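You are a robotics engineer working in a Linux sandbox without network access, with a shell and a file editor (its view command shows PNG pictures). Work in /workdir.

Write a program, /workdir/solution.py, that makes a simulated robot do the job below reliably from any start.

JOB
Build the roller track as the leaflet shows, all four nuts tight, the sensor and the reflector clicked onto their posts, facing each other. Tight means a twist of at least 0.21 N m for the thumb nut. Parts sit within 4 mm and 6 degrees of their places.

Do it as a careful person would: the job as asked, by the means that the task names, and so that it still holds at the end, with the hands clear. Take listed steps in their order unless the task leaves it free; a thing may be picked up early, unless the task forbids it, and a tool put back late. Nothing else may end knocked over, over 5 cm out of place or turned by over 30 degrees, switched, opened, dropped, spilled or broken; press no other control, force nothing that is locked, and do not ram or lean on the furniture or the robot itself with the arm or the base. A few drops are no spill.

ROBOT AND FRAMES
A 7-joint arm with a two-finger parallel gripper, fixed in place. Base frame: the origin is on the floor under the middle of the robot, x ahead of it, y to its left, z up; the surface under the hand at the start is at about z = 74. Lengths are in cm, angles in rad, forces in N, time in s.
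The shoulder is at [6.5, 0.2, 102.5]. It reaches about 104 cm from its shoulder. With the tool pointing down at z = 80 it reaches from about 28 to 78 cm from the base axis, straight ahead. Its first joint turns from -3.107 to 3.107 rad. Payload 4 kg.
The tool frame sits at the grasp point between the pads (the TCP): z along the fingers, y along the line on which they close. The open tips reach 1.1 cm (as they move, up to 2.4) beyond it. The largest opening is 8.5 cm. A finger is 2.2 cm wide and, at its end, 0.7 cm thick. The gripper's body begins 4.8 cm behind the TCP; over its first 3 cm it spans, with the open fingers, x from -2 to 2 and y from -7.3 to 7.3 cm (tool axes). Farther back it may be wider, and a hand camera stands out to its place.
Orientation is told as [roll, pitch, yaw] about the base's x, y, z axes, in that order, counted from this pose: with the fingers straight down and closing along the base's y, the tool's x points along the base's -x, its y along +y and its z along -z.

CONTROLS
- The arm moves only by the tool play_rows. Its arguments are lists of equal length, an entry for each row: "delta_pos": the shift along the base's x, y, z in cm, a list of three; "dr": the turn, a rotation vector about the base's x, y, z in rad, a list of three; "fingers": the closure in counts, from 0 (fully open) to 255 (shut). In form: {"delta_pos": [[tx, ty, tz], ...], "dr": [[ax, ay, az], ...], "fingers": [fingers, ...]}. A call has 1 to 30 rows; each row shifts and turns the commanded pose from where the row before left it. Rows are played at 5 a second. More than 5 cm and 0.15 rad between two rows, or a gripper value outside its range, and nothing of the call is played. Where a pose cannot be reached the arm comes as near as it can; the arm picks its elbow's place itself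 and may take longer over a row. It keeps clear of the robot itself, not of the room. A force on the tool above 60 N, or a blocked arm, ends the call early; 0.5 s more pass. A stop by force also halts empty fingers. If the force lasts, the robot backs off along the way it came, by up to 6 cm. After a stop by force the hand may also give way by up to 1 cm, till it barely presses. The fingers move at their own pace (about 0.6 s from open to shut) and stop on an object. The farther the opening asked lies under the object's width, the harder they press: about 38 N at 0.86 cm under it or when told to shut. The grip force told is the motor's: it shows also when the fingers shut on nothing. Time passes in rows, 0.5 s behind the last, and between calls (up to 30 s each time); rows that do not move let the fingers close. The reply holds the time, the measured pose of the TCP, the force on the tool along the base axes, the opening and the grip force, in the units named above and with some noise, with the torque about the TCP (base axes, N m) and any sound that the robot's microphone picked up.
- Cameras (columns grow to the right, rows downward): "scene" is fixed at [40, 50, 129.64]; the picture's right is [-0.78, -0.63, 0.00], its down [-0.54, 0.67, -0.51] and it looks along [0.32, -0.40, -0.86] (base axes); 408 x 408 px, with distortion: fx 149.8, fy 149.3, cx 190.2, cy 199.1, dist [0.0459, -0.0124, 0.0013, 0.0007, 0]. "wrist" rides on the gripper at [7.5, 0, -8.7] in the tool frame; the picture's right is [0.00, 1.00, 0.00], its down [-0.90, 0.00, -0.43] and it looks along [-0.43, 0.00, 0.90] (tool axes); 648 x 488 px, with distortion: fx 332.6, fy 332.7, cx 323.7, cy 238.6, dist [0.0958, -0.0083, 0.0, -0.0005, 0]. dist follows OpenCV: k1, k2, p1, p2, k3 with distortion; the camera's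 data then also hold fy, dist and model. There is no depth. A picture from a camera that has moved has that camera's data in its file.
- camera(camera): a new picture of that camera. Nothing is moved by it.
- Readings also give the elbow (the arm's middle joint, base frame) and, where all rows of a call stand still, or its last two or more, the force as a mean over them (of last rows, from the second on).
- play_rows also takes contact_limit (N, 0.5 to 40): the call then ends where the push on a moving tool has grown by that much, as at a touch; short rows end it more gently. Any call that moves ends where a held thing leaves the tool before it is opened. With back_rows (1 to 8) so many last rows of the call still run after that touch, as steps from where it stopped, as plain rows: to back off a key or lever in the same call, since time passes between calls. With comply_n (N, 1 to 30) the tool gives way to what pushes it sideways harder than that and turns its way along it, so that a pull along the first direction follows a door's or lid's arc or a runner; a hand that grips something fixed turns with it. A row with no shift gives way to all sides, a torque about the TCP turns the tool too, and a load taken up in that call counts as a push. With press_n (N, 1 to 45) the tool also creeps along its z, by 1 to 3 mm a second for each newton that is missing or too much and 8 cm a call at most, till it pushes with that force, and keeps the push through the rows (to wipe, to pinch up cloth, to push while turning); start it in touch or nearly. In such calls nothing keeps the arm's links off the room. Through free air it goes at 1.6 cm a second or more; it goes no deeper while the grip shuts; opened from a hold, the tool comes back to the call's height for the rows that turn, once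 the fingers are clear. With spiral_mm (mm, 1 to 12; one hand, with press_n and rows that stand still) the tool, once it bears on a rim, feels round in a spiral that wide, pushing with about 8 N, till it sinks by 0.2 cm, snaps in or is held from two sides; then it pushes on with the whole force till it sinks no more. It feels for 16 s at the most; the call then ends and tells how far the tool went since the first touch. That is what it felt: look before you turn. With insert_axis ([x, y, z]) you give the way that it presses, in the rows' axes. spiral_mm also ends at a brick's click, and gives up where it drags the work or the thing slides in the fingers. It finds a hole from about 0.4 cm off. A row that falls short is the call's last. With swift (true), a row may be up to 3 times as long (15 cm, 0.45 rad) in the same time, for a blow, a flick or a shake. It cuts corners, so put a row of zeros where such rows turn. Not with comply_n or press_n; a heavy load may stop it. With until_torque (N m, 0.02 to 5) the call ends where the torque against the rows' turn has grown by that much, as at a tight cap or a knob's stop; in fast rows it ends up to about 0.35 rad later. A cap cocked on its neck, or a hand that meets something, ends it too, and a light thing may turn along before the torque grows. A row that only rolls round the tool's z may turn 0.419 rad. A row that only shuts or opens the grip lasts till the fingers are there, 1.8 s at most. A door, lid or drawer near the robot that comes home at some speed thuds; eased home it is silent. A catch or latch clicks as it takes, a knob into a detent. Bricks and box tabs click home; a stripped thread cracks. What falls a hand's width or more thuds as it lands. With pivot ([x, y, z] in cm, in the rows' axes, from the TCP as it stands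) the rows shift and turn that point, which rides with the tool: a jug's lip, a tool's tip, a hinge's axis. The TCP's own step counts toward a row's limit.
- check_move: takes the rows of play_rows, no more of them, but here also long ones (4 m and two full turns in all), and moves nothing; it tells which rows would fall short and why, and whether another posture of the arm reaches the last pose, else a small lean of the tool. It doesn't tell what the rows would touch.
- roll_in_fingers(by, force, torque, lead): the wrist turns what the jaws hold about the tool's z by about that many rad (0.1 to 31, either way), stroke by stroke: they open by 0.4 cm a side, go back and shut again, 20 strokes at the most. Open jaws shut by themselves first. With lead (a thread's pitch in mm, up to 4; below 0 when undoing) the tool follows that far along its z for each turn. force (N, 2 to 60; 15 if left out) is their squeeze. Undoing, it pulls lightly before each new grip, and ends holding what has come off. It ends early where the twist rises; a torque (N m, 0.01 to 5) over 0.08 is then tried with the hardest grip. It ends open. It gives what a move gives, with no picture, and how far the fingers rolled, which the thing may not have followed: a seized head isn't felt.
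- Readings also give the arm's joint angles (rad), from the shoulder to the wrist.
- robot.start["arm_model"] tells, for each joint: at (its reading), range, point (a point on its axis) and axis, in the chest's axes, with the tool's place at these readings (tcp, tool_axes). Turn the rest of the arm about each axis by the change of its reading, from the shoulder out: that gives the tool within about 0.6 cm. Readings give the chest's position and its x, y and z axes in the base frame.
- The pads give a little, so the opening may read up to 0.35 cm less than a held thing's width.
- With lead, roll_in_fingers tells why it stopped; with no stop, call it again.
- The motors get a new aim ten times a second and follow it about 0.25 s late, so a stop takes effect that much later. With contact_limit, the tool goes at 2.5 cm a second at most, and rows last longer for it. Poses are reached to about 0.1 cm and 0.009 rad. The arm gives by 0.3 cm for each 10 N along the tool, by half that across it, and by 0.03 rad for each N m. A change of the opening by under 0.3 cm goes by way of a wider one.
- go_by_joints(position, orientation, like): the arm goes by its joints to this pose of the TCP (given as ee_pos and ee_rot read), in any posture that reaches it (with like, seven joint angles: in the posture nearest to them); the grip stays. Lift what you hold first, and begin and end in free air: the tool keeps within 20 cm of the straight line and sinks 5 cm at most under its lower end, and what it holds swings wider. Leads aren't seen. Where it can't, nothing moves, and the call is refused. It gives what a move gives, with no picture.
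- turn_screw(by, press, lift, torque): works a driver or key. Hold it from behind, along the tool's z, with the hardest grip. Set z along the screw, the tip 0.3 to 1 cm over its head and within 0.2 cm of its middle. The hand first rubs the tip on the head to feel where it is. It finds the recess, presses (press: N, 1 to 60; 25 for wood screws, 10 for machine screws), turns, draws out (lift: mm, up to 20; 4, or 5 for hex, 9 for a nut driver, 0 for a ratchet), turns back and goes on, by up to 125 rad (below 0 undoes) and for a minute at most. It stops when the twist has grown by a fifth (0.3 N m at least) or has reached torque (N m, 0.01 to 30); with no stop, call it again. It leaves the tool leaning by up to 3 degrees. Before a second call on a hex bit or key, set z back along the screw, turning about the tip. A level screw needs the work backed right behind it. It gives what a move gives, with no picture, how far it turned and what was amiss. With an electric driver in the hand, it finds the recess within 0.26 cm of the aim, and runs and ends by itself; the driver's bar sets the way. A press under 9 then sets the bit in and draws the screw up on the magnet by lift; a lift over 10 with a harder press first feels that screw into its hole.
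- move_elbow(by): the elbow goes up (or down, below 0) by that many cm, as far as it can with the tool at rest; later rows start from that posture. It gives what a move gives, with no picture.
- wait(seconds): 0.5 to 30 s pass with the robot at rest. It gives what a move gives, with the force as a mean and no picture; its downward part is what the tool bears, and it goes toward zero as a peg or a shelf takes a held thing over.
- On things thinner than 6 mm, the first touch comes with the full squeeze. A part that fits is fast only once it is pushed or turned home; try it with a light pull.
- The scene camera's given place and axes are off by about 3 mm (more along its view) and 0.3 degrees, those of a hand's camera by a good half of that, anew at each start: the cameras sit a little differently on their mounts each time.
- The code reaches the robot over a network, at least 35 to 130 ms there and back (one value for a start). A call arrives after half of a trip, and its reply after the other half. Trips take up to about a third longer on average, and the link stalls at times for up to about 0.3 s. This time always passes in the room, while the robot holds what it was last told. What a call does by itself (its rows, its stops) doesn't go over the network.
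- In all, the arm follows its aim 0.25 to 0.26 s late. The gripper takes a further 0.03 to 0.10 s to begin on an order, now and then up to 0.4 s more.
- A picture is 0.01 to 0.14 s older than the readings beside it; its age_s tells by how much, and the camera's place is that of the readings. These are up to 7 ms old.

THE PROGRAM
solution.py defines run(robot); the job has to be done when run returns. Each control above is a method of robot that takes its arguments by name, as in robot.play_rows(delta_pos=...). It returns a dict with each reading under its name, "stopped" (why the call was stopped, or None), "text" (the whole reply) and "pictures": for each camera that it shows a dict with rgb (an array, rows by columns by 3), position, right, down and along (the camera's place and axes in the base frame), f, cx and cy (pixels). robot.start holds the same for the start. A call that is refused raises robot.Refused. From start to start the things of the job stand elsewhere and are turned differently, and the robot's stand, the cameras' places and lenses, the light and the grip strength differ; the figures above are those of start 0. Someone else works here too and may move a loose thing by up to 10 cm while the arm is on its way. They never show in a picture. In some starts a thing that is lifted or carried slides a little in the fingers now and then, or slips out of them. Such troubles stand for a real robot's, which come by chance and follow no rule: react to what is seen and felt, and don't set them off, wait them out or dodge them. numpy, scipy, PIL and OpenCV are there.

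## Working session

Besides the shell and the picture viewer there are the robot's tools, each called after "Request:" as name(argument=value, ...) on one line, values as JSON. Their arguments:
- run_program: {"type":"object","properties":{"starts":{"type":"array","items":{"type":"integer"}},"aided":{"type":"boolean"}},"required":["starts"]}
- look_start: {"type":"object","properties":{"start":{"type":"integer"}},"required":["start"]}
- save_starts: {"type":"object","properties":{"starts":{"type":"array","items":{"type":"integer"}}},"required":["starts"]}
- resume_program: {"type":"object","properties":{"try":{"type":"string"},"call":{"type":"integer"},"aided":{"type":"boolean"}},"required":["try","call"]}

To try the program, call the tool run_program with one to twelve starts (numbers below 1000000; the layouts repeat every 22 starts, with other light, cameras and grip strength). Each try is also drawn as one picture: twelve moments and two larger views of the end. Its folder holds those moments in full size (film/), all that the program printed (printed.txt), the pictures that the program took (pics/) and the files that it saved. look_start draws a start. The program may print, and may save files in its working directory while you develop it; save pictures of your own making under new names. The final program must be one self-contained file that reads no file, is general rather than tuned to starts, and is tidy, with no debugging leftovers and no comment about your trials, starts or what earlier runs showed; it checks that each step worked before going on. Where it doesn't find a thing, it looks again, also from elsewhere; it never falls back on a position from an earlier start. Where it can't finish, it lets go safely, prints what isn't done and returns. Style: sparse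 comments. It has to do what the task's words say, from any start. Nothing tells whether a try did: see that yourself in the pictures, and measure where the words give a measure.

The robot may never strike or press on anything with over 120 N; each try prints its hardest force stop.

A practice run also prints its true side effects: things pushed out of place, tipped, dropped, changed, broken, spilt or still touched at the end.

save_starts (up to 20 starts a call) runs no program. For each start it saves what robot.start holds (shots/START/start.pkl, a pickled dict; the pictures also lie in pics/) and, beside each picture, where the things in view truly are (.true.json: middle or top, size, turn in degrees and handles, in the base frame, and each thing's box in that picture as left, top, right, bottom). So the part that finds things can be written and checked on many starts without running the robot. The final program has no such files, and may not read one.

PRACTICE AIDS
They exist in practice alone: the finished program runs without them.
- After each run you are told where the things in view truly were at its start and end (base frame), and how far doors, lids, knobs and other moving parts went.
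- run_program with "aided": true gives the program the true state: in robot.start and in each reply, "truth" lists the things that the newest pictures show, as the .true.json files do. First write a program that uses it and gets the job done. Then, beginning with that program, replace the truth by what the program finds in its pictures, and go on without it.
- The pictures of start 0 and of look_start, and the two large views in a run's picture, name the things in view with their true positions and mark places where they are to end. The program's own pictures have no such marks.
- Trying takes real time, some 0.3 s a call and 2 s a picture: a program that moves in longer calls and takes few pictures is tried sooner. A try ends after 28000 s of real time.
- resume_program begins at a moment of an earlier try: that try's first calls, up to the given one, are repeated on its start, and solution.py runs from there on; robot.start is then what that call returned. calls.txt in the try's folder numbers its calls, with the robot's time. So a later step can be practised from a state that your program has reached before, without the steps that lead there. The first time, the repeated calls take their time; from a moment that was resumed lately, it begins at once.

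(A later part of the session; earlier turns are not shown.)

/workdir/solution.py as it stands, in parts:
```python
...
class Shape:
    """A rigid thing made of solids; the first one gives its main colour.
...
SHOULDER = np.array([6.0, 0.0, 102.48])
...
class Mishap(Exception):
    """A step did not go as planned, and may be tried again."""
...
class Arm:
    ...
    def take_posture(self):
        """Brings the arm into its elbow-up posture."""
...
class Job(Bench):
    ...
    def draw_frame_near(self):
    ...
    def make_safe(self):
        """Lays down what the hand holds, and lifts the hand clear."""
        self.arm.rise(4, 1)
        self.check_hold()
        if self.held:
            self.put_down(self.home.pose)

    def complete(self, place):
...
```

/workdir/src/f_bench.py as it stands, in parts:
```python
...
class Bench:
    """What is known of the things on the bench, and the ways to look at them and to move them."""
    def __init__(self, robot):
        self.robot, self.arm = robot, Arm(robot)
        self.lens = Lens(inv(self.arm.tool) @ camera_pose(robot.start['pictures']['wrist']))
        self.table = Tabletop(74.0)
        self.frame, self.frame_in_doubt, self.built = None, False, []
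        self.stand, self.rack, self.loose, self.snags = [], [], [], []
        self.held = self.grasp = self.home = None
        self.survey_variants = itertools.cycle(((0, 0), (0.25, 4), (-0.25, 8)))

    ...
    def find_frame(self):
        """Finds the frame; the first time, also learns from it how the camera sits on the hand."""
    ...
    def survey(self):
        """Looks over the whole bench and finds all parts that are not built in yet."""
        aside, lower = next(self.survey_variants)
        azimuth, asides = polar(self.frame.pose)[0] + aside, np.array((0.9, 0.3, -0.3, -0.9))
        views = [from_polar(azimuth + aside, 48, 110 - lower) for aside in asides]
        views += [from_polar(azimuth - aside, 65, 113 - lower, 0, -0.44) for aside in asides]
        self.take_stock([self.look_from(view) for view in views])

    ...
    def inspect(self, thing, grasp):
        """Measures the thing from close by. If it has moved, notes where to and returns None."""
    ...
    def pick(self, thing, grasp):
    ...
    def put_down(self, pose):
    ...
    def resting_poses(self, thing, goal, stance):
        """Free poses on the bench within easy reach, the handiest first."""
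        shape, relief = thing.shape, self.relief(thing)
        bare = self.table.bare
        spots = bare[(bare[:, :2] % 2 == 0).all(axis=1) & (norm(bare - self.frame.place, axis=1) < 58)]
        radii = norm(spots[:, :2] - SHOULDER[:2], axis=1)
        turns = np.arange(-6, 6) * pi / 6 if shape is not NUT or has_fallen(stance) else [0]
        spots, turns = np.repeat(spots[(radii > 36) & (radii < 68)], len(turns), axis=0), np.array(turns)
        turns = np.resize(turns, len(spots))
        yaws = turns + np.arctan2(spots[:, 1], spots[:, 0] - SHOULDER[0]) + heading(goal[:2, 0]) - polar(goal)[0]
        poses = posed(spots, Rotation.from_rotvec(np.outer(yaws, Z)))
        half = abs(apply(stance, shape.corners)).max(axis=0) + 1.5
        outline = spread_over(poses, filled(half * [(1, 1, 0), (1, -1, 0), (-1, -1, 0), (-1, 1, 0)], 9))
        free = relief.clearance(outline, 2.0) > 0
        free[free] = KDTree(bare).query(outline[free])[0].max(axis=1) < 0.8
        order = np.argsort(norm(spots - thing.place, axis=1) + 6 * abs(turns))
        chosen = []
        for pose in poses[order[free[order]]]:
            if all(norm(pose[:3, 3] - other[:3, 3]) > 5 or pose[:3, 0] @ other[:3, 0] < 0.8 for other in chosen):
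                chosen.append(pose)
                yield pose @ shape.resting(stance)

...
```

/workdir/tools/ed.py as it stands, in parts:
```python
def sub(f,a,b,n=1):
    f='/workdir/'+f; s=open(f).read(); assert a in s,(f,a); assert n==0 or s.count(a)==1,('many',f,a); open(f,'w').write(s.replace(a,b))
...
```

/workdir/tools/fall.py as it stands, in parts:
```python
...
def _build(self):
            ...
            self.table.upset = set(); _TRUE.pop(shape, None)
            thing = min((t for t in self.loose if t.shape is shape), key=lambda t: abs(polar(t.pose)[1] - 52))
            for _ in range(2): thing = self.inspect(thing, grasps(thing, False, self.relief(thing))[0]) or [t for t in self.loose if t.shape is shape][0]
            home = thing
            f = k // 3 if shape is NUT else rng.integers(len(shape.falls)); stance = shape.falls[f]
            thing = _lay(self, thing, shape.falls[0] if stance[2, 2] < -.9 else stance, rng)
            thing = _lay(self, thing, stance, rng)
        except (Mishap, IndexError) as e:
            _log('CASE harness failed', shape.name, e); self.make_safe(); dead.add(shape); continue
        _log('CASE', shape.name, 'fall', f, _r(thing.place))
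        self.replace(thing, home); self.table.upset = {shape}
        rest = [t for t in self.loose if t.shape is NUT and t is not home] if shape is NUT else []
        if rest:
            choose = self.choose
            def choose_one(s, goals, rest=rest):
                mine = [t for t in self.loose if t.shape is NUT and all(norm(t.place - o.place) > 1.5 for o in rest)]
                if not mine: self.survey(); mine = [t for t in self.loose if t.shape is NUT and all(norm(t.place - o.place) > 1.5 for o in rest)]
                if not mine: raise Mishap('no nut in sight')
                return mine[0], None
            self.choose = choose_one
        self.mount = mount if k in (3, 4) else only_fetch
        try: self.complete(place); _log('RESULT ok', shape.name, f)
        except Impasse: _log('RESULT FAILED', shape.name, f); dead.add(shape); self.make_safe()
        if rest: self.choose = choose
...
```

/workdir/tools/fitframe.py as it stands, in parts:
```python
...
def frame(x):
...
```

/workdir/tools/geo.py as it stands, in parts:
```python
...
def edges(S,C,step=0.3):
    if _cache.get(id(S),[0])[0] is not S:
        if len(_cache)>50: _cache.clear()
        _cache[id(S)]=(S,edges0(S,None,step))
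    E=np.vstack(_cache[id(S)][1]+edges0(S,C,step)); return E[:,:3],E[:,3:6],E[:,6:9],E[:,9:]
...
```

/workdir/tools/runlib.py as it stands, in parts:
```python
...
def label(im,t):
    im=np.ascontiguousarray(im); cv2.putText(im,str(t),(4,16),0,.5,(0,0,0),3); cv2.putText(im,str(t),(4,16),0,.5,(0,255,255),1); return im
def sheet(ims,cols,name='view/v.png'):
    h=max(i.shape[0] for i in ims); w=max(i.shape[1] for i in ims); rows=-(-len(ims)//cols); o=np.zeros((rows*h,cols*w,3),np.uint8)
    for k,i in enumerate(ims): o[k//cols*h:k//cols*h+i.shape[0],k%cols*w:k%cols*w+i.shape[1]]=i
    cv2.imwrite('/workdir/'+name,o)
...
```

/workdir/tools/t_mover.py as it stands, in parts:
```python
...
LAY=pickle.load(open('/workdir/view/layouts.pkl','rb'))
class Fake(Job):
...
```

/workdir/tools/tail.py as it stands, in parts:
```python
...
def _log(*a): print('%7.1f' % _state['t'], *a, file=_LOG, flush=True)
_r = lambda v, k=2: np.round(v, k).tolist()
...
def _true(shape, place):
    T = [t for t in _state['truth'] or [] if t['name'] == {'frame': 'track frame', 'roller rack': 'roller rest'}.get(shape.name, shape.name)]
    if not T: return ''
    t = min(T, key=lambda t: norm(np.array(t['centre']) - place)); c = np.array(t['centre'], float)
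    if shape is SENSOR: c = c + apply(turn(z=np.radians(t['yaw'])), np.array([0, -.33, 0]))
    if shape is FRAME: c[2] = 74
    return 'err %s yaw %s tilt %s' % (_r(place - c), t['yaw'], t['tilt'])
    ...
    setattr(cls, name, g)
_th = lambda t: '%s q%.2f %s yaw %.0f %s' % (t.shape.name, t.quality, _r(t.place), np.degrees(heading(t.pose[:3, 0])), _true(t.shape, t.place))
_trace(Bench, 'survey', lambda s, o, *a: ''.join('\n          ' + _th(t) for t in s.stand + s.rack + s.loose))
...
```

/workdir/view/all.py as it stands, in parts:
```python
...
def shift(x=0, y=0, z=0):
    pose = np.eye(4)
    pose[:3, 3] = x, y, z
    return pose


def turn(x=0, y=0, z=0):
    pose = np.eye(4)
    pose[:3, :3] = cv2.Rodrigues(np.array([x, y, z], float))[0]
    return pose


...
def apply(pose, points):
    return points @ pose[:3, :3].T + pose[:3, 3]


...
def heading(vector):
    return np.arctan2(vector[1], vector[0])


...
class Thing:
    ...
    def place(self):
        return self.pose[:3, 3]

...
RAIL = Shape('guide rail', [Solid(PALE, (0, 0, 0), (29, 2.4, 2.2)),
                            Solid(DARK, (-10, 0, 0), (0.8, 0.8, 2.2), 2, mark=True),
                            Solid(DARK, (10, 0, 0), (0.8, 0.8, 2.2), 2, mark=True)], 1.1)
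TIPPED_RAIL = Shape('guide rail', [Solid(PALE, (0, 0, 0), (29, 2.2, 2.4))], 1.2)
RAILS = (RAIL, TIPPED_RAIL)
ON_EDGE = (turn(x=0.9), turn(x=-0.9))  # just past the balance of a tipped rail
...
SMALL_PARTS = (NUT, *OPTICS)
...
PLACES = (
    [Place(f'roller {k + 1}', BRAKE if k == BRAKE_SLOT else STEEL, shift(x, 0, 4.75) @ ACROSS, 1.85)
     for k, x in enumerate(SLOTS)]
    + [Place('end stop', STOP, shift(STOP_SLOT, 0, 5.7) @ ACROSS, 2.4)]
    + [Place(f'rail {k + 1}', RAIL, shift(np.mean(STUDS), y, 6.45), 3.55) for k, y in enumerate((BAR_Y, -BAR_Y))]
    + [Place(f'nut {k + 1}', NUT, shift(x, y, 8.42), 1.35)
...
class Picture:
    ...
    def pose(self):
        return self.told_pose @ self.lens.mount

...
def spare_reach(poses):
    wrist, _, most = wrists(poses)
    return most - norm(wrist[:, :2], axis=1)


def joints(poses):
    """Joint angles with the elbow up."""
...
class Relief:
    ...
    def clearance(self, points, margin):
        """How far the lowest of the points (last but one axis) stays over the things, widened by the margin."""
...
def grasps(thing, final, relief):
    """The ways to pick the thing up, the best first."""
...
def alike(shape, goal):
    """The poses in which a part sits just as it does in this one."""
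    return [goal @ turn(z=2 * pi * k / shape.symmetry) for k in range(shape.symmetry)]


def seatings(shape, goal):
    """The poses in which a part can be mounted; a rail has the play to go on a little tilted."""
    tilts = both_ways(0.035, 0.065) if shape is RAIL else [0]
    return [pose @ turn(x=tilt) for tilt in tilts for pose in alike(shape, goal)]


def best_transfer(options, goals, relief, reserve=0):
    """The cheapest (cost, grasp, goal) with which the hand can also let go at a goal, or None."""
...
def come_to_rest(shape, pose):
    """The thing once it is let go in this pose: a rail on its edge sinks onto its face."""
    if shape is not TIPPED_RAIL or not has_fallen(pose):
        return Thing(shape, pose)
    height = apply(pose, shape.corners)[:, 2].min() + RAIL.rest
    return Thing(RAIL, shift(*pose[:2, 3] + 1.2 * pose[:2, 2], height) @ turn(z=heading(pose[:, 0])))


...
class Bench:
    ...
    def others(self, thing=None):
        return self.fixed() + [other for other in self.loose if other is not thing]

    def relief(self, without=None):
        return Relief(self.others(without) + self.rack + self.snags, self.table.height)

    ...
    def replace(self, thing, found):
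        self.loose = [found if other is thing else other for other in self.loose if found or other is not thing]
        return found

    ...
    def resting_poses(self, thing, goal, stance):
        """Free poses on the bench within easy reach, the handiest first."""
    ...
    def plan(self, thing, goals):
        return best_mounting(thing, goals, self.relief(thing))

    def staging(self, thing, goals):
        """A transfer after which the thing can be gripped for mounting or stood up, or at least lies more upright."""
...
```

```bash
cd /workdir/tools; export OMP_NUM_THREADS=1; cat > t_tip.py <<'E'
# planner test: a rail on its side at random free spots
from t_mover import *
rng=np.random.default_rng(int(sys.argv[2]))
for n in eval(sys.argv[1]):
    if n not in LAY: continue
    J=Fake(LAY[n]); J.built=list(PLACES[:7]); J.loose=[t for t in J.loose if t.shape in SMALL_PARTS or t.shape is RAIL]; res=[]
    for t in [t for t in J.loose if t.shape is RAIL]:
      for k in range(3):
        goals=seatings(RAIL,J.frame.pose@PLACES[7+k%2].pose); R=J.relief(t)
        for _ in range(400):
            c=t.place+rng.uniform(0,.5)*(J.frame.place-t.place)+rng.normal(0,4,3); c[2]=75.2
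            u=Thing(TIPPED_RAIL,shift(*c)@turn(z=heading(t.pose[:,0])+rng.normal(0,.25)))
            if R.clearance(apply(u.pose,u.shape.edges[:,:3])*(1,1,0)+74*Z,.2)>0 and norm(apply(inv(J.frame.pose),c)/(17,11,1),np.inf)>1: break
        J.replace(t,u); steps=[]; t0=time.time()
        for _ in range(5):
            if J.plan(u,goals): break
            m=J.staging(u,goals)
            if not m: steps.append('NONE(%d grasps)'%len(grasps(u,False,J.relief(u)))); break
            tool=m[2]@m[1].hold; v=come_to_rest(u.shape,m[2]); steps.append('c%.1f d%.0f j5 %.1f j6 %.1f'%(m[0],norm(v.place-u.place),*joints(tool[None])[0,4:6])); J.replace(u,v); u=v
        J.replace(u,t); res.append('/'.join(steps)+(' [%.0fs]'%(time.time()-t0) if time.time()-t0>8 else ''))
    print(n,' | '.join(res),flush=True)
E
(timeout 500 python t_tip.py "range(0,22,2)" 1 > /tmp/a.txt 2>&1 &  timeout 500 python t_tip.py "range(1,22,2)" 2 > /tmp/b.txt 2>&1; wait); cat /tmp/a.txt /tmp/b.txt
```

```text
0 c5.0 d4 j5 0.4 j6 1.8 | c4.1 d5 j5 0.4 j6 1.8 | c13.0 d6 j5 0.4 j6 1.8 | c4.2 d2 j5 -1.1 j6 1.0 | c21.5 d48 j5 -1.5 j6 0.8 | c4.5 d1 j5 -1.1 j6 1.0
2 c1.0 d28 j5 1.2 j6 1.0 | c1.7 d29 j5 1.0 j6 1.2 | c1.5 d29 j5 1.1 j6 1.1 | c2.5 d3 j5 -1.2 j6 1.0 | c3.3 d3 j5 -1.2 j6 1.0 | c5.5 d4 j5 -1.0 j6 1.2
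4 c3.1 d19 j5 -0.5 j6 1.9 | c3.1 d5 j5 0.6 j6 1.7 | c2.8 d20 j5 -0.5 j6 1.9 | c0.1 d4 j5 0.9 j6 1.5 | c5.4 d6 j5 -0.9 j6 1.7 | c0.1 d5 j5 0.9 j6 1.5
6 c5.9 d32 j5 -1.3 j6 1.0 | c8.3 d30 j5 -1.3 j6 1.0 | c6.7 d32 j5 -1.3 j6 1.0 | c1.1 d1 j5 0.7 j6 1.7 | c8.2 d4 j5 -0.9 j6 1.4 | c8.1 d6 j5 0.9 j6 1.6
8 c3.8 d37 j5 1.5 j6 1.0 | c4.1 d29 j5 1.5 j6 0.9 | c3.8 d36 j5 1.5 j6 1.0 | c3.8 d45 j5 1.5 j6 1.0 | c6.0 d46 j5 1.3 j6 1.0 | c4.8 d51 j5 1.5 j6 1.0
10 c5.4 d28 j5 -1.5 j6 1.0 | c6.8 d6 j5 -1.2 j6 1.0 | c9.1 d23 j5 -1.4 j6 1.0 | c1.2 d6 j5 -1.5 j6 0.9 | c1.8 d1 j5 -1.4 j6 0.9 | c0.7 d1 j5 -1.5 j6 0.9
12 c7.4 d5 j5 -0.5 j6 1.8 | c6.9 d6 j5 -0.7 j6 1.5 | c4.6 d12 j5 -0.7 j6 1.5 | c8.8 d4 j5 0.8 j6 1.6 | c2.4 d1 j5 0.7 j6 1.8 | c5.1 d4 j5 0.7 j6 1.8
14 c4.2 d29 j5 1.5 j6 0.9 | c3.8 d44 j5 1.5 j6 1.0 | c4.4 d43 j5 1.0 j6 1.1 | c2.5 d36 j5 1.4 j6 0.9 | c3.8 d30 j5 1.5 j6 1.0 | c1.9 d28 j5 1.5 j6 0.9
16 c5.3 d26 j5 0.9 j6 1.5 | c4.4 d20 j5 0.9 j6 1.5 | c4.5 d20 j5 0.9 j6 1.5 | c10.3 d1 j5 -1.3 j6 1.0 | c2.9 d5 j5 0.5 j6 1.9 | c7.6 d6 j5 -1.3 j6 1.0
1 c7.7 d14 j5 1.5 j6 0.9 | c5.5 d61 j5 1.3 j6 0.9 | c0.7 d14 j5 1.4 j6 0.9 | c6.7 d72 j5 1.5 j6 0.8 | c4.9 d71 j5 1.4 j6 0.8 | c6.7 d69 j5 1.5 j6 0.8
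3 c2.7 d68 j5 -0.9 j6 1.5 | c3.0 d68 j5 -0.9 j6 1.6 | c3.4 d66 j5 -0.7 j6 1.8 | c2.2 d73 j5 -0.9 j6 1.5 | c3.0 d74 j5 -0.9 j6 1.6 | c2.2 d77 j5 -0.9 j6 1.5
5 c5.7 d63 j5 -0.7 j6 1.7 | c3.1 d62 j5 -0.9 j6 1.5 | c3.1 d61 j5 -0.9 j6 1.6 | c3.2 d69 j5 -0.9 j6 1.6 | c3.1 d70 j5 -0.9 j6 1.5 | c7.2 d72 j5 1.4 j6 1.0
7 c7.7 d69 j5 1.4 j6 0.8 | c13.9 d70 j5 1.5 j6 0.9 | c6.5 d71 j5 1.5 j6 1.0 | c1.6 d10 j5 -1.5 j6 0.8 | c3.2 d19 j5 -1.4 j6 0.9 | c2.5 d15 j5 -1.3 j6 0.9
9 c3.2 d36 j5 1.0 j6 1.2 | c2.7 d33 j5 0.9 j6 1.3 | c3.3 d34 j5 1.0 j6 1.2 | c6.7 d8 j5 -1.5 j6 0.9 | c4.9 d7 j5 -1.5 j6 0.8 | c6.3 d2 j5 -1.5 j6 0.9
11 c1.5 d28 j5 -0.9 j6 1.5 | c1.7 d27 j5 -0.8 j6 1.5 | c0.3 d30 j5 0.9 j6 1.5 | c4.6 d24 j5 -0.8 j6 1.5 | c1.5 d22 j5 -0.8 j6 1.5 | c1.5 d20 j5 -0.9 j6 1.5
13 NONE(138 grasps) | NONE(111 grasps) | NONE(115 grasps) | NONE(141 grasps) | NONE(188 grasps) | NONE(143 grasps)
15 c2.2 d12 j5 1.5 j6 0.9 | c0.7 d4 j5 0.6 j6 1.8 | c1.7 d3 j5 0.5 j6 1.9 | c6.5 d84 j5 1.2 j6 1.0 | c6.2 d77 j5 1.1 j6 1.2 | c7.3 d77 j5 1.2 j6 1.0
17 c5.6 d63 j5 1.5 j6 0.8 | c4.0 d64 j5 1.3 j6 0.9 | c4.1 d62 j5 1.5 j6 0.8 | c3.4 d74 j5 1.5 j6 0.8 | c2.5 d24 j5 1.4 j6 0.8 | c4.1 d69 j5 0.9 j6 1.3
19 c0.1 d35 j5 1.3 j6 0.9 | c2.6 d33 j5 1.4 j6 0.9 | c1.2 d39 j5 1.3 j6 1.0 | c0.1 d8 j5 -1.2 j6 1.0 | c0.1 d13 j5 -1.1 j6 1.0 | c0.1 d12 j5 -1.2 j6 1.0
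21 c6.2 d47 j5 0.1 j6 1.7 | c4.7 d23 j5 1.4 j6 0.9 | c4.6 d22 j5 1.4 j6 1.0 | c3.8 d37 j5 1.5 j6 1.0 | c3.1 d34 j5 1.4 j6 1.0 | c3.8 d37 j5 1.5 j6 1.0
```

```bash
cd /workdir/tools; export OMP_NUM_THREADS=1; python - <<'E'
from t_mover import *
J=Fake(LAY[13]); J.built=list(PLACES[:7]); J.loose=[t for t in J.loose if t.shape in SMALL_PARTS or t.shape is RAIL]
print(J.frame.place,[(t.shape.name,t.place.round(0)[:2].tolist()) for t in J.loose+J.rack+J.stand])
t=[t for t in J.loose if t.shape is RAIL][0]; u=Thing(TIPPED_RAIL,t.pose@shift(z=.1)); J.replace(t,u)
goals=seatings(RAIL,J.frame.pose@PLACES[7].pose); R=J.relief(u); O=grasps(u,False,R)
for st in ON_EDGE:
    P=list(J.resting_poses(u,goals[0],st)); print(len(P))
    for k,p in enumerate(P):
        m=best_transfer(O,alike(u.shape,p),R); tool=p@O[0].hold
        if m or k%6==0: print(k,p[:2,3].round(0),'yaw %.0f'%np.degrees(heading(p[:,0])),m and round(m[0],1),joints(tool[None])[0].round(1),spare_reach(tool[None]).round(0))
E
```

```text
[69.68094503  1.80734877 74.        ] [('guide rail', [64.0, 22.0]), ('guide rail', [74.0, 27.0]), ('thumb nut', [54.0, 43.0]), ('thumb nut', [64.0, 55.0]), ('thumb nut', [50.0, 8.0]), ('thumb nut', [63.0, 42.0]), ('light sensor', [55.0, 35.0]), ('reflector', [48.0, 31.0]), ('roller rack', [63.0, -33.0]), ('leaflet stand', [100.0, -1.0])]
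0
0
```

```bash
cd /workdir/tools; export OMP_NUM_THREADS=1; python - <<'E'
from t_mover import *
ims=[]
for n in (13,5,7):
    J=Fake(LAY[n]); J.built=list(PLACES[:7]); J.loose=[t for t in J.loose if t.shape in SMALL_PARTS or t.shape is RAIL]
    im=np.zeros((640,400,3),np.uint8); px=lambda p:np.int32(np.c_[(p[:,0]-10)*4,(80-p[:,1])*4])
    for q in px(J.table.bare): cv2.circle(im,tuple(int(v) for v in q),1,(90,90,90),-1)
    for t in J.others()+J.rack:
        for s in t.shape.bulk: cv2.fillConvexPoly(im,cv2.convexHull(px(apply(t.pose,s.corners))),(0,200,255))
    for r in (36,68,76): cv2.circle(im,(-16,320),r*4,(0,255,0))
    ims.append(label(im,n))
sheet(ims,3)
E
```

```text
(no output)
```

View /workdir/view/v.png

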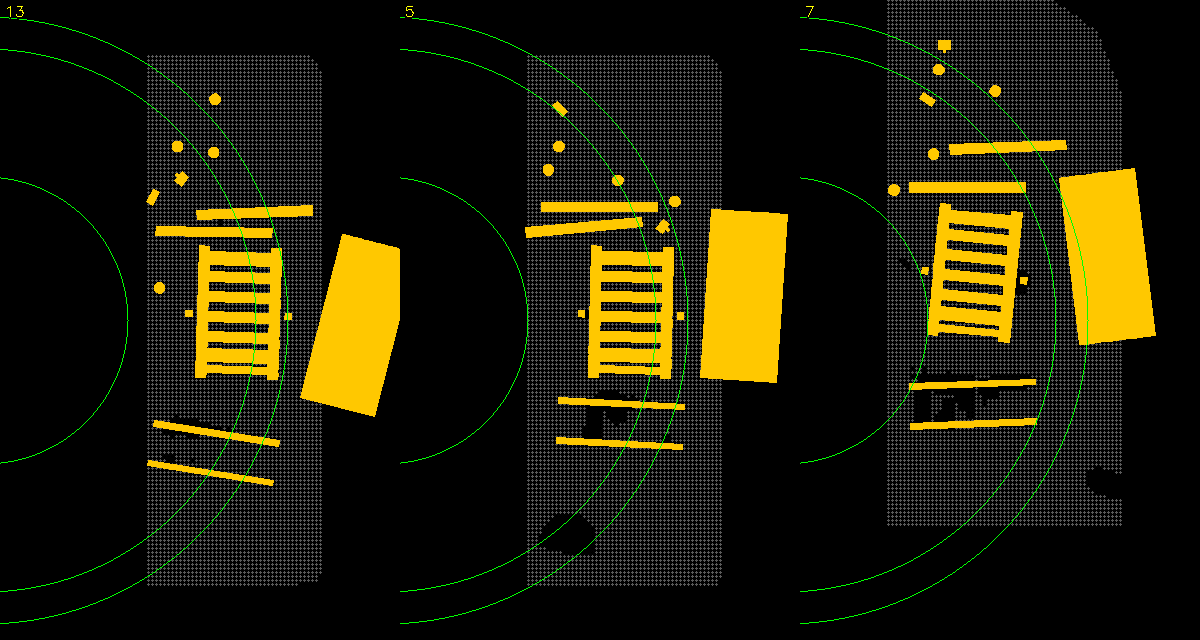

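```bash
cd /workdir/tools; export OMP_NUM_THREADS=1; cat > /tmp/e2.py <<'E'
import sys; sys.path.insert(0,'/workdir/tools')
import os; os.chdir('/workdir')
from ed import sub
sub('src/f_bench.py','"""Free poses on the bench within easy reach, the handiest first."""','"""Free poses on the bench within reach, the handiest first and the cramped or far ones last."""')
sub('src/f_bench.py',"(radii > 36) & (radii < 68)]","(radii > 36) & (radii < 76)]")
sub('src/f_bench.py',"""        free = relief.clearance(outline, 2.0) > 0
""","""        roomy = (relief.clearance(outline, 2.0) > 0) & (norm(spots[:, :2] - SHOULDER[:2], axis=1) < 68)
        free = relief.clearance(outline, 0.2) > 0
""")
sub('src/f_bench.py',"+ 6 * abs(turns))","+ 6 * abs(turns) + 200 * ~roomy)")
E
python /tmp/e2.py
(timeout 500 python t_tip.py "[13,8,14]" 1 > /tmp/a.txt 2>&1 &  timeout 500 python t_tip.py "[13,5,7,17]" 2 > /tmp/b.txt 2>&1; wait); cat /tmp/a.txt /tmp/b.txt
cat > tip.py <<'E'


# ---- practice only: tips the rails on their sides, forgets it, and has the program recover them
def _rails(job):
    T = job.robot._r.camera(camera='wrist').get('truth') or []
    return [(t['centre'], t['yaw'], t['tilt']) for t in T if t['name'] == 'guide rail']
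def _tip(job, thing, rng):
    """Returns the rail as it then lies."""
    thing = job.replace(thing, Thing(TIPPED_RAIL, thing.pose @ shift(z=0.1)))
    relief = job.relief(thing); options = grasps(thing, False, relief)
    goal = job.frame.pose @ turn(z=pi / 2 + rng.uniform(-.3, .3)); signs = (1, -1) if rng.random() < .5 else (-1, 1)
    for limit in (6, 30):
        for sign in signs:
            for pose in itertools.islice(job.resting_poses(thing, goal, turn(x=sign * 0.97)), 60):
                move = best_transfer(options, alike(TIPPED_RAIL, pose), relief)
                if move and move[0] < limit:
                    job.pick(thing, move[1]); job.put_down(move[2]); return job.loose[-1]
    raise Mishap('harness: cannot tip')
_put = Bench.put_down
def _put_down(self, pose):
    name = 'tipped' if self.held.shape is TIPPED_RAIL else 'upright'
    _put(self, pose); _log('LAID', name, 'expected', _r(self.loose[-1].place), 'true', _rails(self))
Bench.put_down = _put_down
_insp = Bench.inspect
def _inspect(self, thing, grasp):
    o = _insp(self, thing, grasp)
    if o and o.shape in RAILS: _log('STUDY', 'tipped' if o.shape is TIPPED_RAIL else 'upright', 'q %.2f' % o.quality, _true(o.shape, o.place))
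    return o
Bench.inspect = _inspect
def _build(self):
    rng = np.random.default_rng(int(self.robot.start['pictures']['wrist']['rgb'].sum()))
    self.arm.take_posture(); self.find_frame(); self.survey(); self.draw_frame_near()
    for k, place in enumerate(PLACES[7:9]):
        goals = seatings(RAIL, self.frame.pose @ place.pose)
        try:
            for _ in range(3):
                thing = self.inspect(*self.choose(RAIL, goals))
                if thing: break
            home = thing; laid = _tip(self, thing, rng)
        except (Mishap, AttributeError) as e:
            _log('CASE harness failed', e); self.make_safe(); laid = None
        _log('CASE', place.name, laid and _r(laid.place))
        choose = self.choose
        if laid and k == 0:   # the tipped one is taken first
            other = [t for t in self.loose if t.shape is RAIL and t is not laid]
            def choose_one(s, goals):
                rest = [t for t in self.loose if t.shape in RAILS and other and norm(t.place - other[0].place) < 1.5]
                for t in rest: t.shape = _ASIDE
                try: return choose(s, goals)
                finally:
                    for t in rest: t.shape = RAIL
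            self.choose = choose_one
        if laid and k == 1: self.survey()
        try: self.complete(place); _log('RESULT ok', place.name, _rails(self))
        except Impasse: _log('RESULT FAILED', place.name); self.make_safe()
        self.choose = choose
_ASIDE = Shape('other', RAIL.solids, 1.1)
Job.build = _build
E
cd ..; python tools/mk.py tools/tip.py
```

```text
13 c15.7 d14 j5 1.4 j6 0.9 | c4.9 d16 j5 1.3 j6 0.9 | c12.3 d13 j5 1.5 j6 0.9 | c6.4 d6 j5 -1.4 j6 0.9 | c10.4 d10 j5 -1.4 j6 0.9 | c4.4 d9 j5 1.2 j6 1.0
8 c10.6 d33 j5 1.5 j6 1.0 | c5.5 d27 j5 1.3 j6 1.0 | c5.8 d30 j5 1.4 j6 0.9 | c5.9 d41 j5 1.5 j6 1.0 | c5.8 d38 j5 1.5 j6 0.9 | c4.8 d49 j5 1.5 j6 1.0
14 c4.4 d41 j5 1.0 j6 1.1 | c3.8 d49 j5 1.5 j6 1.0 | c1.8 d33 j5 1.4 j6 0.9 | c1.6 d21 j5 1.4 j6 0.9 | c4.8 d49 j5 1.5 j6 1.0 | c2.5 d26 j5 1.5 j6 0.9
13 c10.1 d13 j5 1.4 j6 0.9 | c3.9 d14 j5 1.4 j6 0.9 | c6.5 d9 j5 1.4 j6 1.0 | c6.3 d7 j5 -1.4 j6 0.9 | c7.5 d14 j5 1.1 j6 1.1 | c5.4 d13 j5 1.1 j6 1.1
5 c5.5 d61 j5 -0.8 j6 1.6 | c3.4 d60 j5 -0.9 j6 1.5 | c5.7 d63 j5 -0.7 j6 1.7 | c3.0 d68 j5 -0.9 j6 1.6 | c3.0 d69 j5 -0.9 j6 1.6 | c3.1 d70 j5 -0.9 j6 1.6
7 c6.5 d67 j5 1.0 j6 1.4 | c12.4 d63 j5 -0.7 j6 1.8 | c5.6 d75 j5 1.5 j6 1.0 | c1.5 d13 j5 -1.5 j6 0.8 | NONE(0 grasps) | c4.1 d23 j5 -1.1 j6 1.1
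17 c4.4 d64 j5 1.5 j6 0.8 | c4.0 d62 j5 1.3 j6 0.9 | c3.4 d64 j5 1.5 j6 0.8 | c4.2 d71 j5 1.5 j6 0.8 | c6.6 d27 j5 1.4 j6 0.8 | c9.2 d76 j5 1.0 j6 1.2
1722 lines
```

Request:
run_program(starts=[180,181,182,183,189,190,191,193], aided=true)

```text
start 180: the program ran to its end; ended at 485 s after 213 calls; force stops 0; side effects: none; picture: runs/032_start180/film.png
truly, at the start (base frame, cm): track frame middle [66.4, -1.0, 78.4], turned 93.0 degrees; steel roller middle [42.4, -32.4, 75.2], turned 91.0 degrees; steel roller middle [51.5, -32.4, 76.4], turned -91.0 degrees; steel roller middle [62.5, -32.6, 76.4], turned -91.0 degrees; steel roller middle [68.0, -32.7, 76.4], turned -91.0 degrees; brake roller middle [57.0, -32.5, 76.4], turned -91.0 degrees; steel roller middle [82.1, -32.5, 75.2], turned -77.0 degrees; guide rail middle [57.5, 25.2, 75.1], turned -5.0 degrees; guide rail middle [58.1, 47.5, 75.1], turned 81.0 degrees; end stop middle [47.7, -9.9, 76.7], turned -3.0 degrees; thumb nut middle [48.0, 16.5, 74.9], turned -150.0 degrees; thumb nut middle [79.1, 26.2, 74.9], turned 174.0 degrees; thumb nut middle [69.7, 30.6, 74.9], turned 0.0 degrees; thumb nut middle [67.3, 36.1, 74.9], turned -148.0 degrees; light sensor middle [68.1, 50.2, 76.1], turned 41.0 degrees; reflector middle [41.4, 46.2, 76.1], turned 162.0 degrees
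truly, at the end (base frame, cm): track frame middle [66.4, -1.0, 78.4], turned 93.0 degrees; steel roller middle [42.4, -32.4, 75.2], turned 91.0 degrees; steel roller middle [51.5, -32.4, 76.4], turned -91.0 degrees; steel roller middle [62.5, -32.6, 76.4], turned -91.0 degrees; steel roller middle [68.0, -32.7, 76.4], turned -91.0 degrees; brake roller middle [57.0, -32.5, 76.4], turned -91.0 degrees; steel roller middle [82.1, -32.5, 75.2], turned -77.0 degrees; guide rail middle [57.4, -3.0, 80.5], turned 94.0 degrees; guide rail middle [75.5, -1.9, 80.5], turned -87.0 degrees; end stop middle [47.7, -9.9, 76.7], turned -3.0 degrees; thumb nut middle [48.0, 16.5, 74.9], turned -150.0 degrees; thumb nut middle [79.1, 26.2, 74.9], turned 174.0 degrees; thumb nut middle [69.7, 30.6, 74.9], turned 0.0 degrees; thumb nut middle [67.3, 36.1, 74.9], turned -148.0 degrees; light sensor middle [68.1, 50.2, 76.1], turned 41.0 degrees; reflector middle [41.4, 46.2, 76.1], turned 162.0 degrees
rail 2: no guide rail is in sight
Not done: roller 1, roller 2, roller 3, roller 4, roller 5, roller 6, end stop, nut 1, nut 2, nut 3, nut 4, reflector, sensor

start 181: the program ran to its end; ended at 490 s after 207 calls; force stops 0; side effects: none; picture: runs/032_start181/film.png
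truly, at the start (base frame, cm): track frame middle [67.8, 1.9, 78.4], turned -91.0 degrees; steel roller middle [45.3, -15.1, 75.2], turned 92.0 degrees; steel roller middle [56.9, -25.5, 76.4], turned -93.0 degrees; steel roller middle [67.9, -26.1, 76.4], turned -93.0 degrees; steel roller middle [72.8, -36.1, 76.0], turned 87.0 degrees; brake roller middle [62.4, -25.8, 76.4], turned -93.0 degrees; steel roller middle [78.9, -26.7, 76.4], turned -93.0 degrees; guide rail middle [56.0, 23.2, 75.1], turned 5.0 degrees; guide rail middle [59.8, 28.4, 75.1], turned 0.0 degrees; end stop middle [45.3, 5.3, 76.7], turned 24.0 degrees; thumb nut middle [78.6, 29.6, 74.9], turned 85.0 degrees; light sensor middle [75.9, 23.2, 76.1], turned -127.0 degrees; reflector middle [50.0, 52.8, 76.1], turned 131.0 degrees; roller rest middle [65.1, -25.9, 75.2], turned -93.0 degrees
truly, at the end (base frame, cm): track frame middle [66.0, 1.9, 78.4], turned -91.0 degrees; steel roller middle [45.3, -15.1, 75.2], turned 92.0 degrees; steel roller middle [56.9, -25.5, 76.4], turned -93.0 degrees; steel roller middle [67.9, -26.1, 76.4], turned -93.0 degrees; steel roller middle [72.8, -36.1, 76.0], turned 87.0 degrees; brake roller middle [62.4, -25.8, 76.4], turned -93.0 degrees; steel roller middle [78.9, -26.7, 76.4], turned -93.0 degrees; guide rail middle [56.9, 3.5, 80.5], turned 89.0 degrees; guide rail middle [75.1, 3.2, 80.5], turned 89.0 degrees; end stop middle [45.3, 5.3, 76.7], turned 24.0 degrees; light sensor middle [75.9, 23.2, 76.1], turned -127.0 degrees; reflector middle [50.0, 52.8, 76.1], turned 131.0 degrees; roller rest middle [65.1, -25.9, 75.2], turned -93.0 degrees; roller track leaflet middle [96.2, 6.0, 87.3], turned -94.0 degrees
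rail 2: no guide rail is in sight
Not done: roller 1, roller 2, roller 3, roller 4, roller 5, roller 6, end stop, nut 1, nut 2, nut 3, nut 4, reflector, sensor

start 182: the program ran to its end; ended at 366 s after 184 calls; force stops 0; side effects: none; picture: runs/032_start182/film.png
truly, at the start (base frame, cm): track frame middle [53.7, -8.2, 78.4], turned -91.0 degrees; steel roller middle [47.3, -29.4, 75.2], turned 179.0 degrees; steel roller middle [40.2, -43.0, 76.4], turned -102.0 degrees; steel roller middle [67.6, -50.3, 75.2], turned 89.0 degrees; steel roller middle [55.0, -53.3, 76.3], turned -101.0 degrees; brake roller middle [45.6, -44.1, 76.4], turned -102.0 degrees; steel roller middle [61.7, -47.4, 76.4], turned -102.0 degrees; guide rail middle [55.3, 12.9, 75.1], turned -7.0 degrees; guide rail middle [58.0, 20.2, 75.1], turned -5.0 degrees; end stop middle [33.8, -1.6, 76.7], turned -26.0 degrees; thumb nut middle [44.8, 36.5, 74.9], turned -100.0 degrees; thumb nut middle [37.6, 17.1, 74.9], turned 12.0 degrees; thumb nut middle [39.5, 34.2, 74.9], turned -59.0 degrees; thumb nut middle [52.8, 27.7, 74.9], turned 18.0 degrees; light sensor middle [55.9, 33.0, 76.1], turned -166.0 degrees; reflector middle [66.1, 35.3, 76.1], turned -91.0 degrees
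truly, at the end (base frame, cm): track frame middle [53.7, -8.2, 78.4], turned -91.0 degrees; steel roller middle [47.3, -29.4, 75.2], turned 179.0 degrees; steel roller middle [40.2, -43.0, 76.4], turned -102.0 degrees; steel roller middle [67.6, -50.3, 75.2], turned 89.0 degrees; steel roller middle [55.0, -53.3, 76.3], turned -101.0 degrees; brake roller middle [45.6, -44.1, 76.4], turned -102.0 degrees; steel roller middle [61.7, -47.4, 76.4], turned -102.0 degrees; guide rail middle [62.7, -6.9, 80.5], turned 89.0 degrees; guide rail middle [44.6, -6.7, 80.5], turned -90.0 degrees; end stop middle [33.8, -1.6, 76.7], turned -26.0 degrees; reflector middle [66.1, 35.3, 76.1], turned -91.0 degrees
Not done: roller 1, roller 2, roller 3, roller 4, roller 5, roller 6, end stop, nut 1, nut 2, nut 3, nut 4, reflector, sensor

start 183: the program ran to its end; ended at 412 s after 180 calls; force stops 0; side effects: none; picture: runs/032_start183/film.png
truly, at the start (base frame, cm): track frame middle [53.7, 11.8, 78.4], turned -96.0 degrees; steel roller middle [39.4, -17.3, 76.4], turned -87.0 degrees; steel roller middle [45.0, -21.4, 76.4], turned -88.0 degrees; steel roller middle [56.0, -20.9, 76.4], turned -88.0 degrees; steel roller middle [61.7, -27.1, 76.3], turned -90.0 degrees; brake roller middle [50.5, -21.1, 76.4], turned -88.0 degrees; steel roller middle [74.6, -24.0, 75.2], turned -135.0 degrees; guide rail middle [51.9, 33.1, 75.1], turned 0.0 degrees; guide rail middle [62.0, 43.2, 75.1], turned 2.0 degrees; end stop middle [33.8, 12.2, 76.7], turned 12.0 degrees; thumb nut middle [58.8, 57.2, 74.9], turned -8.0 degrees; thumb nut middle [43.4, 41.5, 74.9], turned -58.0 degrees; thumb nut middle [44.7, 62.6, 74.9], turned -58.0 degrees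; thumb nut middle [33.5, 32.5, 74.9], turned -91.0 degrees; light sensor middle [46.1, 68.4, 76.1], turned -179.0 degrees; reflector middle [41.9, 55.2, 76.1], turned 146.0 degrees
truly, at the end (base frame, cm): track frame middle [53.7, 11.8, 78.4], turned -96.0 degrees; steel roller middle [39.4, -17.3, 76.4], turned -87.0 degrees; steel roller middle [45.0, -21.4, 76.4], turned -88.0 degrees; steel roller middle [56.0, -20.9, 76.4], turned -88.0 degrees; steel roller middle [61.7, -27.1, 76.3], turned -90.0 degrees; brake roller middle [50.5, -21.1, 76.4], turned -88.0 degrees; steel roller middle [74.6, -24.0, 75.2], turned -135.0 degrees; guide rail middle [62.8, 12.2, 80.5], turned 84.0 degrees; guide rail middle [44.8, 14.1, 80.5], turned -95.0 degrees; end stop middle [33.8, 12.2, 76.7], turned 12.0 degrees; thumb nut middle [58.8, 57.2, 74.9], turned -8.0 degrees; thumb nut middle [43.4, 41.5, 74.9], turned -58.0 degrees; thumb nut middle [44.7, 62.6, 74.9], turned -58.0 degrees; thumb nut middle [33.5, 32.5, 74.9], turned -91.0 degrees; light sensor middle [46.1, 68.4, 76.1], turned -179.0 degrees; reflector middle [41.9, 55.2, 76.1], turned 146.0 degrees
Not done: roller 1, roller 2, roller 3, roller 4, roller 5, roller 6, end stop, nut 1, nut 2, nut 3, nut 4, reflector, sensor

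start 189: the program ran to its end; ended at 384 s after 169 calls; force stops 0; side effects: none; picture: runs/032_start189/film.png
truly, at the start (base frame, cm): track frame middle [69.7, 1.8, 78.4], turned -92.0 degrees; steel roller middle [49.8, -31.2, 76.4], turned -99.0 degrees; steel roller middle [55.2, -32.0, 76.4], turned -99.0 degrees; steel roller middle [66.1, -33.7, 76.4], turned -99.0 degrees; steel roller middle [71.5, -34.6, 76.4], turned -99.0 degrees; brake roller middle [60.7, -32.9, 76.4], turned -99.0 degrees; steel roller middle [84.7, -39.1, 75.2], turned 101.0 degrees; guide rail middle [63.5, 22.0, 75.1], turned -1.0 degrees; guide rail middle [73.7, 26.8, 75.1], turned -178.0 degrees; end stop middle [51.0, -6.7, 76.7], turned -172.0 degrees; thumb nut middle [54.4, 43.4, 74.9], turned 37.0 degrees; thumb nut middle [49.9, 8.0, 74.9], turned 130.0 degrees; thumb nut middle [63.4, 41.9, 74.9], turned -163.0 degrees; light sensor middle [55.2, 35.5, 76.1], turned 49.0 degrees; reflector middle [48.2, 30.7, 76.1], turned -119.0 degrees
truly, at the end (base frame, cm): track frame middle [66.4, 1.8, 78.4], turned -91.0 degrees; steel roller middle [49.8, -31.2, 76.4], turned -99.0 degrees; steel roller middle [55.2, -32.0, 76.4], turned -99.0 degrees; steel roller middle [66.1, -33.7, 76.4], turned -99.0 degrees; steel roller middle [71.5, -34.6, 76.4], turned -99.0 degrees; brake roller middle [60.7, -32.9, 76.4], turned -99.0 degrees; steel roller middle [84.7, -39.1, 75.2], turned 101.0 degrees; guide rail middle [57.4, 3.3, 80.5], turned 89.0 degrees; guide rail middle [75.4, 3.0, 80.5], turned -91.0 degrees; end stop middle [51.0, -6.7, 76.7], turned -172.0 degrees; thumb nut middle [49.9, 8.0, 74.9], turned 130.0 degrees;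 light sensor middle [55.2, 35.5, 76.1], turned 49.0 degrees; reflector middle [48.2, 30.7, 76.1], turned -119.0 degrees
rail 1: something is in the way of the fingers at the guide rail
Not done: roller 1, roller 2, roller 3, roller 4, roller 5, roller 6, end stop, nut 1, nut 2, nut 3, nut 4, reflector, sensor

start 190: the program ran to its end; ended at 402 s after 177 calls; force stops 0; side effects: none; picture: runs/032_start190/film.png
truly, at the start (base frame, cm): track frame middle [60.2, 6.4, 78.4], turned -97.0 degrees; steel roller middle [40.7, -26.5, 76.4], turned -90.0 degrees; steel roller middle [35.5, -25.3, 75.2], turned -87.0 degrees; steel roller middle [57.2, -26.5, 76.4], turned -90.0 degrees; steel roller middle [62.7, -26.5, 76.4], turned -90.0 degrees; brake roller middle [73.1, -33.2, 75.2], turned 95.0 degrees; steel roller middle [68.2, -26.5, 76.4], turned -90.0 degrees; guide rail middle [75.0, 47.4, 75.1], turned 0.0 degrees; guide rail middle [53.8, 59.6, 75.1], turned -7.0 degrees; end stop middle [41.0, 4.6, 76.7], turned 3.0 degrees; thumb nut middle [51.3, 40.1, 74.9], turned -16.0 degrees; thumb nut middle [36.1, 31.5, 74.9], turned -39.0 degrees; thumb nut middle [53.6, 28.2, 74.9], turned -154.0 degrees; thumb nut middle [80.0, 30.8, 74.9], turned 90.0 degrees; light sensor middle [38.0, 37.5, 76.1], turned 166.0 degrees; reflector middle [48.1, 51.1, 76.1], turned -122.0 degrees
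truly, at the end (base frame, cm): track frame middle [60.2, 6.4, 78.4], turned -97.0 degrees; steel roller middle [40.7, -26.5, 76.4], turned -90.0 degrees; steel roller middle [35.5, -25.3, 75.2], turned -87.0 degrees; steel roller middle [57.2, -26.5, 76.4], turned -90.0 degrees; steel roller middle [62.7, -26.5, 76.4], turned -90.0 degrees; steel roller middle [68.2, -26.5, 76.4], turned -90.0 degrees; guide rail middle [51.3, 9.0, 80.5], turned -97.0 degrees; guide rail middle [69.4, 6.9, 80.5], turned -97.0 degrees; end stop middle [41.0, 4.6, 76.7], turned 3.0 degrees; thumb nut middle [51.3, 40.1, 74.9], turned -16.0 degrees; thumb nut middle [36.1, 31.5, 74.9], turned -39.0 degrees; thumb nut middle [53.6, 28.2, 74.9], turned -154.0 degrees; thumb nut middle [80.0, 30.8, 74.9], turned 90.0 degrees; light sensor middle [38.0, 37.5, 76.1], turned 166.0 degrees; reflector middle [48.1, 51.1, 76.1], turned -122.0 degrees; roller track leaflet middle [91.7, 2.5, 87.3], turned -87.0 degrees
Not done: roller 1, roller 2, roller 3, roller 4, roller 5, roller 6, end stop, nut 1, nut 2, nut 3, nut 4, reflector, sensor

start 191: the program ran to its end; ended at 362 s after 162 calls; force stops 0; side effects: none; picture: runs/032_start191/film.png
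truly, at the start (base frame, cm): track frame middle [55.0, 9.7, 78.4], turned -81.0 degrees; steel roller middle [30.5, -25.3, 75.2], turned -86.0 degrees; steel roller middle [41.2, -21.5, 76.4], turned -90.0 degrees; steel roller middle [52.2, -21.5, 76.4], turned -90.0 degrees; steel roller middle [57.7, -21.5, 76.4], turned -90.0 degrees; brake roller middle [46.7, -21.5, 76.4], turned -90.0 degrees; steel roller middle [72.0, -23.8, 75.2], turned 115.0 degrees; guide rail middle [47.9, 32.7, 75.1], turned -4.0 degrees; guide rail middle [56.2, 52.1, 75.1], turned 179.0 degrees; end stop middle [32.2, -3.7, 76.7], turned 10.0 degrees; thumb nut middle [55.2, 47.3, 74.9], turned 109.0 degrees; thumb nut middle [48.2, 63.2, 74.9], turned -143.0 degrees; thumb nut middle [32.9, 43.2, 74.9], turned 110.0 degrees; thumb nut middle [61.4, 39.8, 74.9], turned 131.0 degrees; light sensor middle [38.6, 43.9, 76.1], turned -126.0 degrees; reflector middle [35.8, 58.4, 76.1], turned 168.0 degrees
truly, at the end (base frame, cm): track frame middle [55.0, 9.7, 78.4], turned -81.0 degrees; steel roller middle [30.5, -25.3, 75.2], turned -86.0 degrees; steel roller middle [41.2, -21.5, 76.4], turned -90.0 degrees; steel roller middle [52.2, -21.5, 76.4], turned -90.0 degrees; steel roller middle [57.7, -21.5, 76.4], turned -90.0 degrees; brake roller middle [46.7, -21.5, 76.4], turned -90.0 degrees; steel roller middle [72.0, -23.8, 75.2], turned 115.0 degrees; guide rail middle [63.7, 12.6, 80.5], turned 99.0 degrees; guide rail middle [45.8, 9.6, 80.5], turned 99.0 degrees; end stop middle [32.2, -3.7, 76.7], turned 10.0 degrees; light sensor middle [38.6, 43.9, 76.1], turned -126.0 degrees; reflector middle [35.8, 58.4, 76.1], turned 168.0 degrees; roller rest middle [49.5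, -21.5, 75.2], turned -90.0 degrees; roller track leaflet middle [87.7, 13.4, 87.3], turned -100.0 degrees
Not done: roller 1, roller 2, roller 3, roller 4, roller 5, roller 6, end stop, nut 1, nut 2, nut 3, nut 4, reflector, sensor

start 193: the program ran to its end; ended at 330 s after 143 calls; force stops 0; side effects: none; picture: runs/032_start193/film.png
truly, at the start (base frame, cm): track frame middle [52.8, 14.8, 78.4], turned -83.0 degrees; steel roller middle [30.3, -5.4, 75.2], turned -96.0 degrees; steel roller middle [42.7, -20.7, 76.4], turned -74.0 degrees; steel roller middle [53.3, -17.8, 76.4], turned -74.0 degrees; steel roller middle [58.6, -16.3, 76.4], turned -74.0 degrees; brake roller middle [48.0, -19.2, 76.4], turned -74.0 degrees; steel roller middle [63.9, -14.8, 76.4], turned -74.0 degrees; guide rail middle [50.2, 38.4, 75.1], turned 1.0 degrees; guide rail middle [46.7, 43.9, 75.1], turned 0.0 degrees; end stop middle [34.0, 23.2, 76.7], turned -6.0 degrees; thumb nut middle [54.2, 59.8, 74.9], turned -135.0 degrees; thumb nut middle [65.0, 49.2, 74.9], turned 158.0 degrees; thumb nut middle [46.4, 60.0, 74.9], turned 70.0 degrees; thumb nut middle [33.9, 48.7, 74.9], turned 38.0 degrees; light sensor middle [31.7, 36.4, 76.1], turned -91.0 degrees; reflector middle [68.7, 41.6, 76.1], turned 92.0 degrees
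truly, at the end (base frame, cm): track frame middle [52.8, 14.8, 78.4], turned -83.0 degrees; steel roller middle [30.3, -5.4, 75.2], turned -96.0 degrees; steel roller middle [42.7, -20.7, 76.4], turned -74.0 degrees; steel roller middle [53.3, -17.8, 76.4], turned -74.0 degrees; steel roller middle [58.6, -16.3, 76.4], turned -74.0 degrees; brake roller middle [48.0, -19.2, 76.4], turned -74.0 degrees; steel roller middle [63.9, -14.8, 76.4], turned -74.0 degrees; guide rail middle [43.6, 15.2, 80.5], turned 97.0 degrees; guide rail middle [61.5, 17.4, 80.5], turned 97.0 degrees; end stop middle [34.0, 23.2, 76.7], turned -6.0 degrees; thumb nut middle [54.2, 59.8, 74.9], turned -135.0 degrees; thumb nut middle [65.0, 49.2, 74.9], turned 158.0 degrees; thumb nut middle [46.4, 60.0, 74.9], turned 70.0 degrees; thumb nut middle [33.9, 48.7, 74.9], turned 38.0 degrees; light sensor middle [31.7, 36.4, 76.1], turned -91.0 degrees; reflector middle [68.7, 41.6, 76.1], turned 92.0 degrees
Not done: roller 1, roller 2, roller 3, roller 4, roller 5, roller 6, end stop, nut 1, nut 2, nut 3, nut 4, reflector, sensor
```

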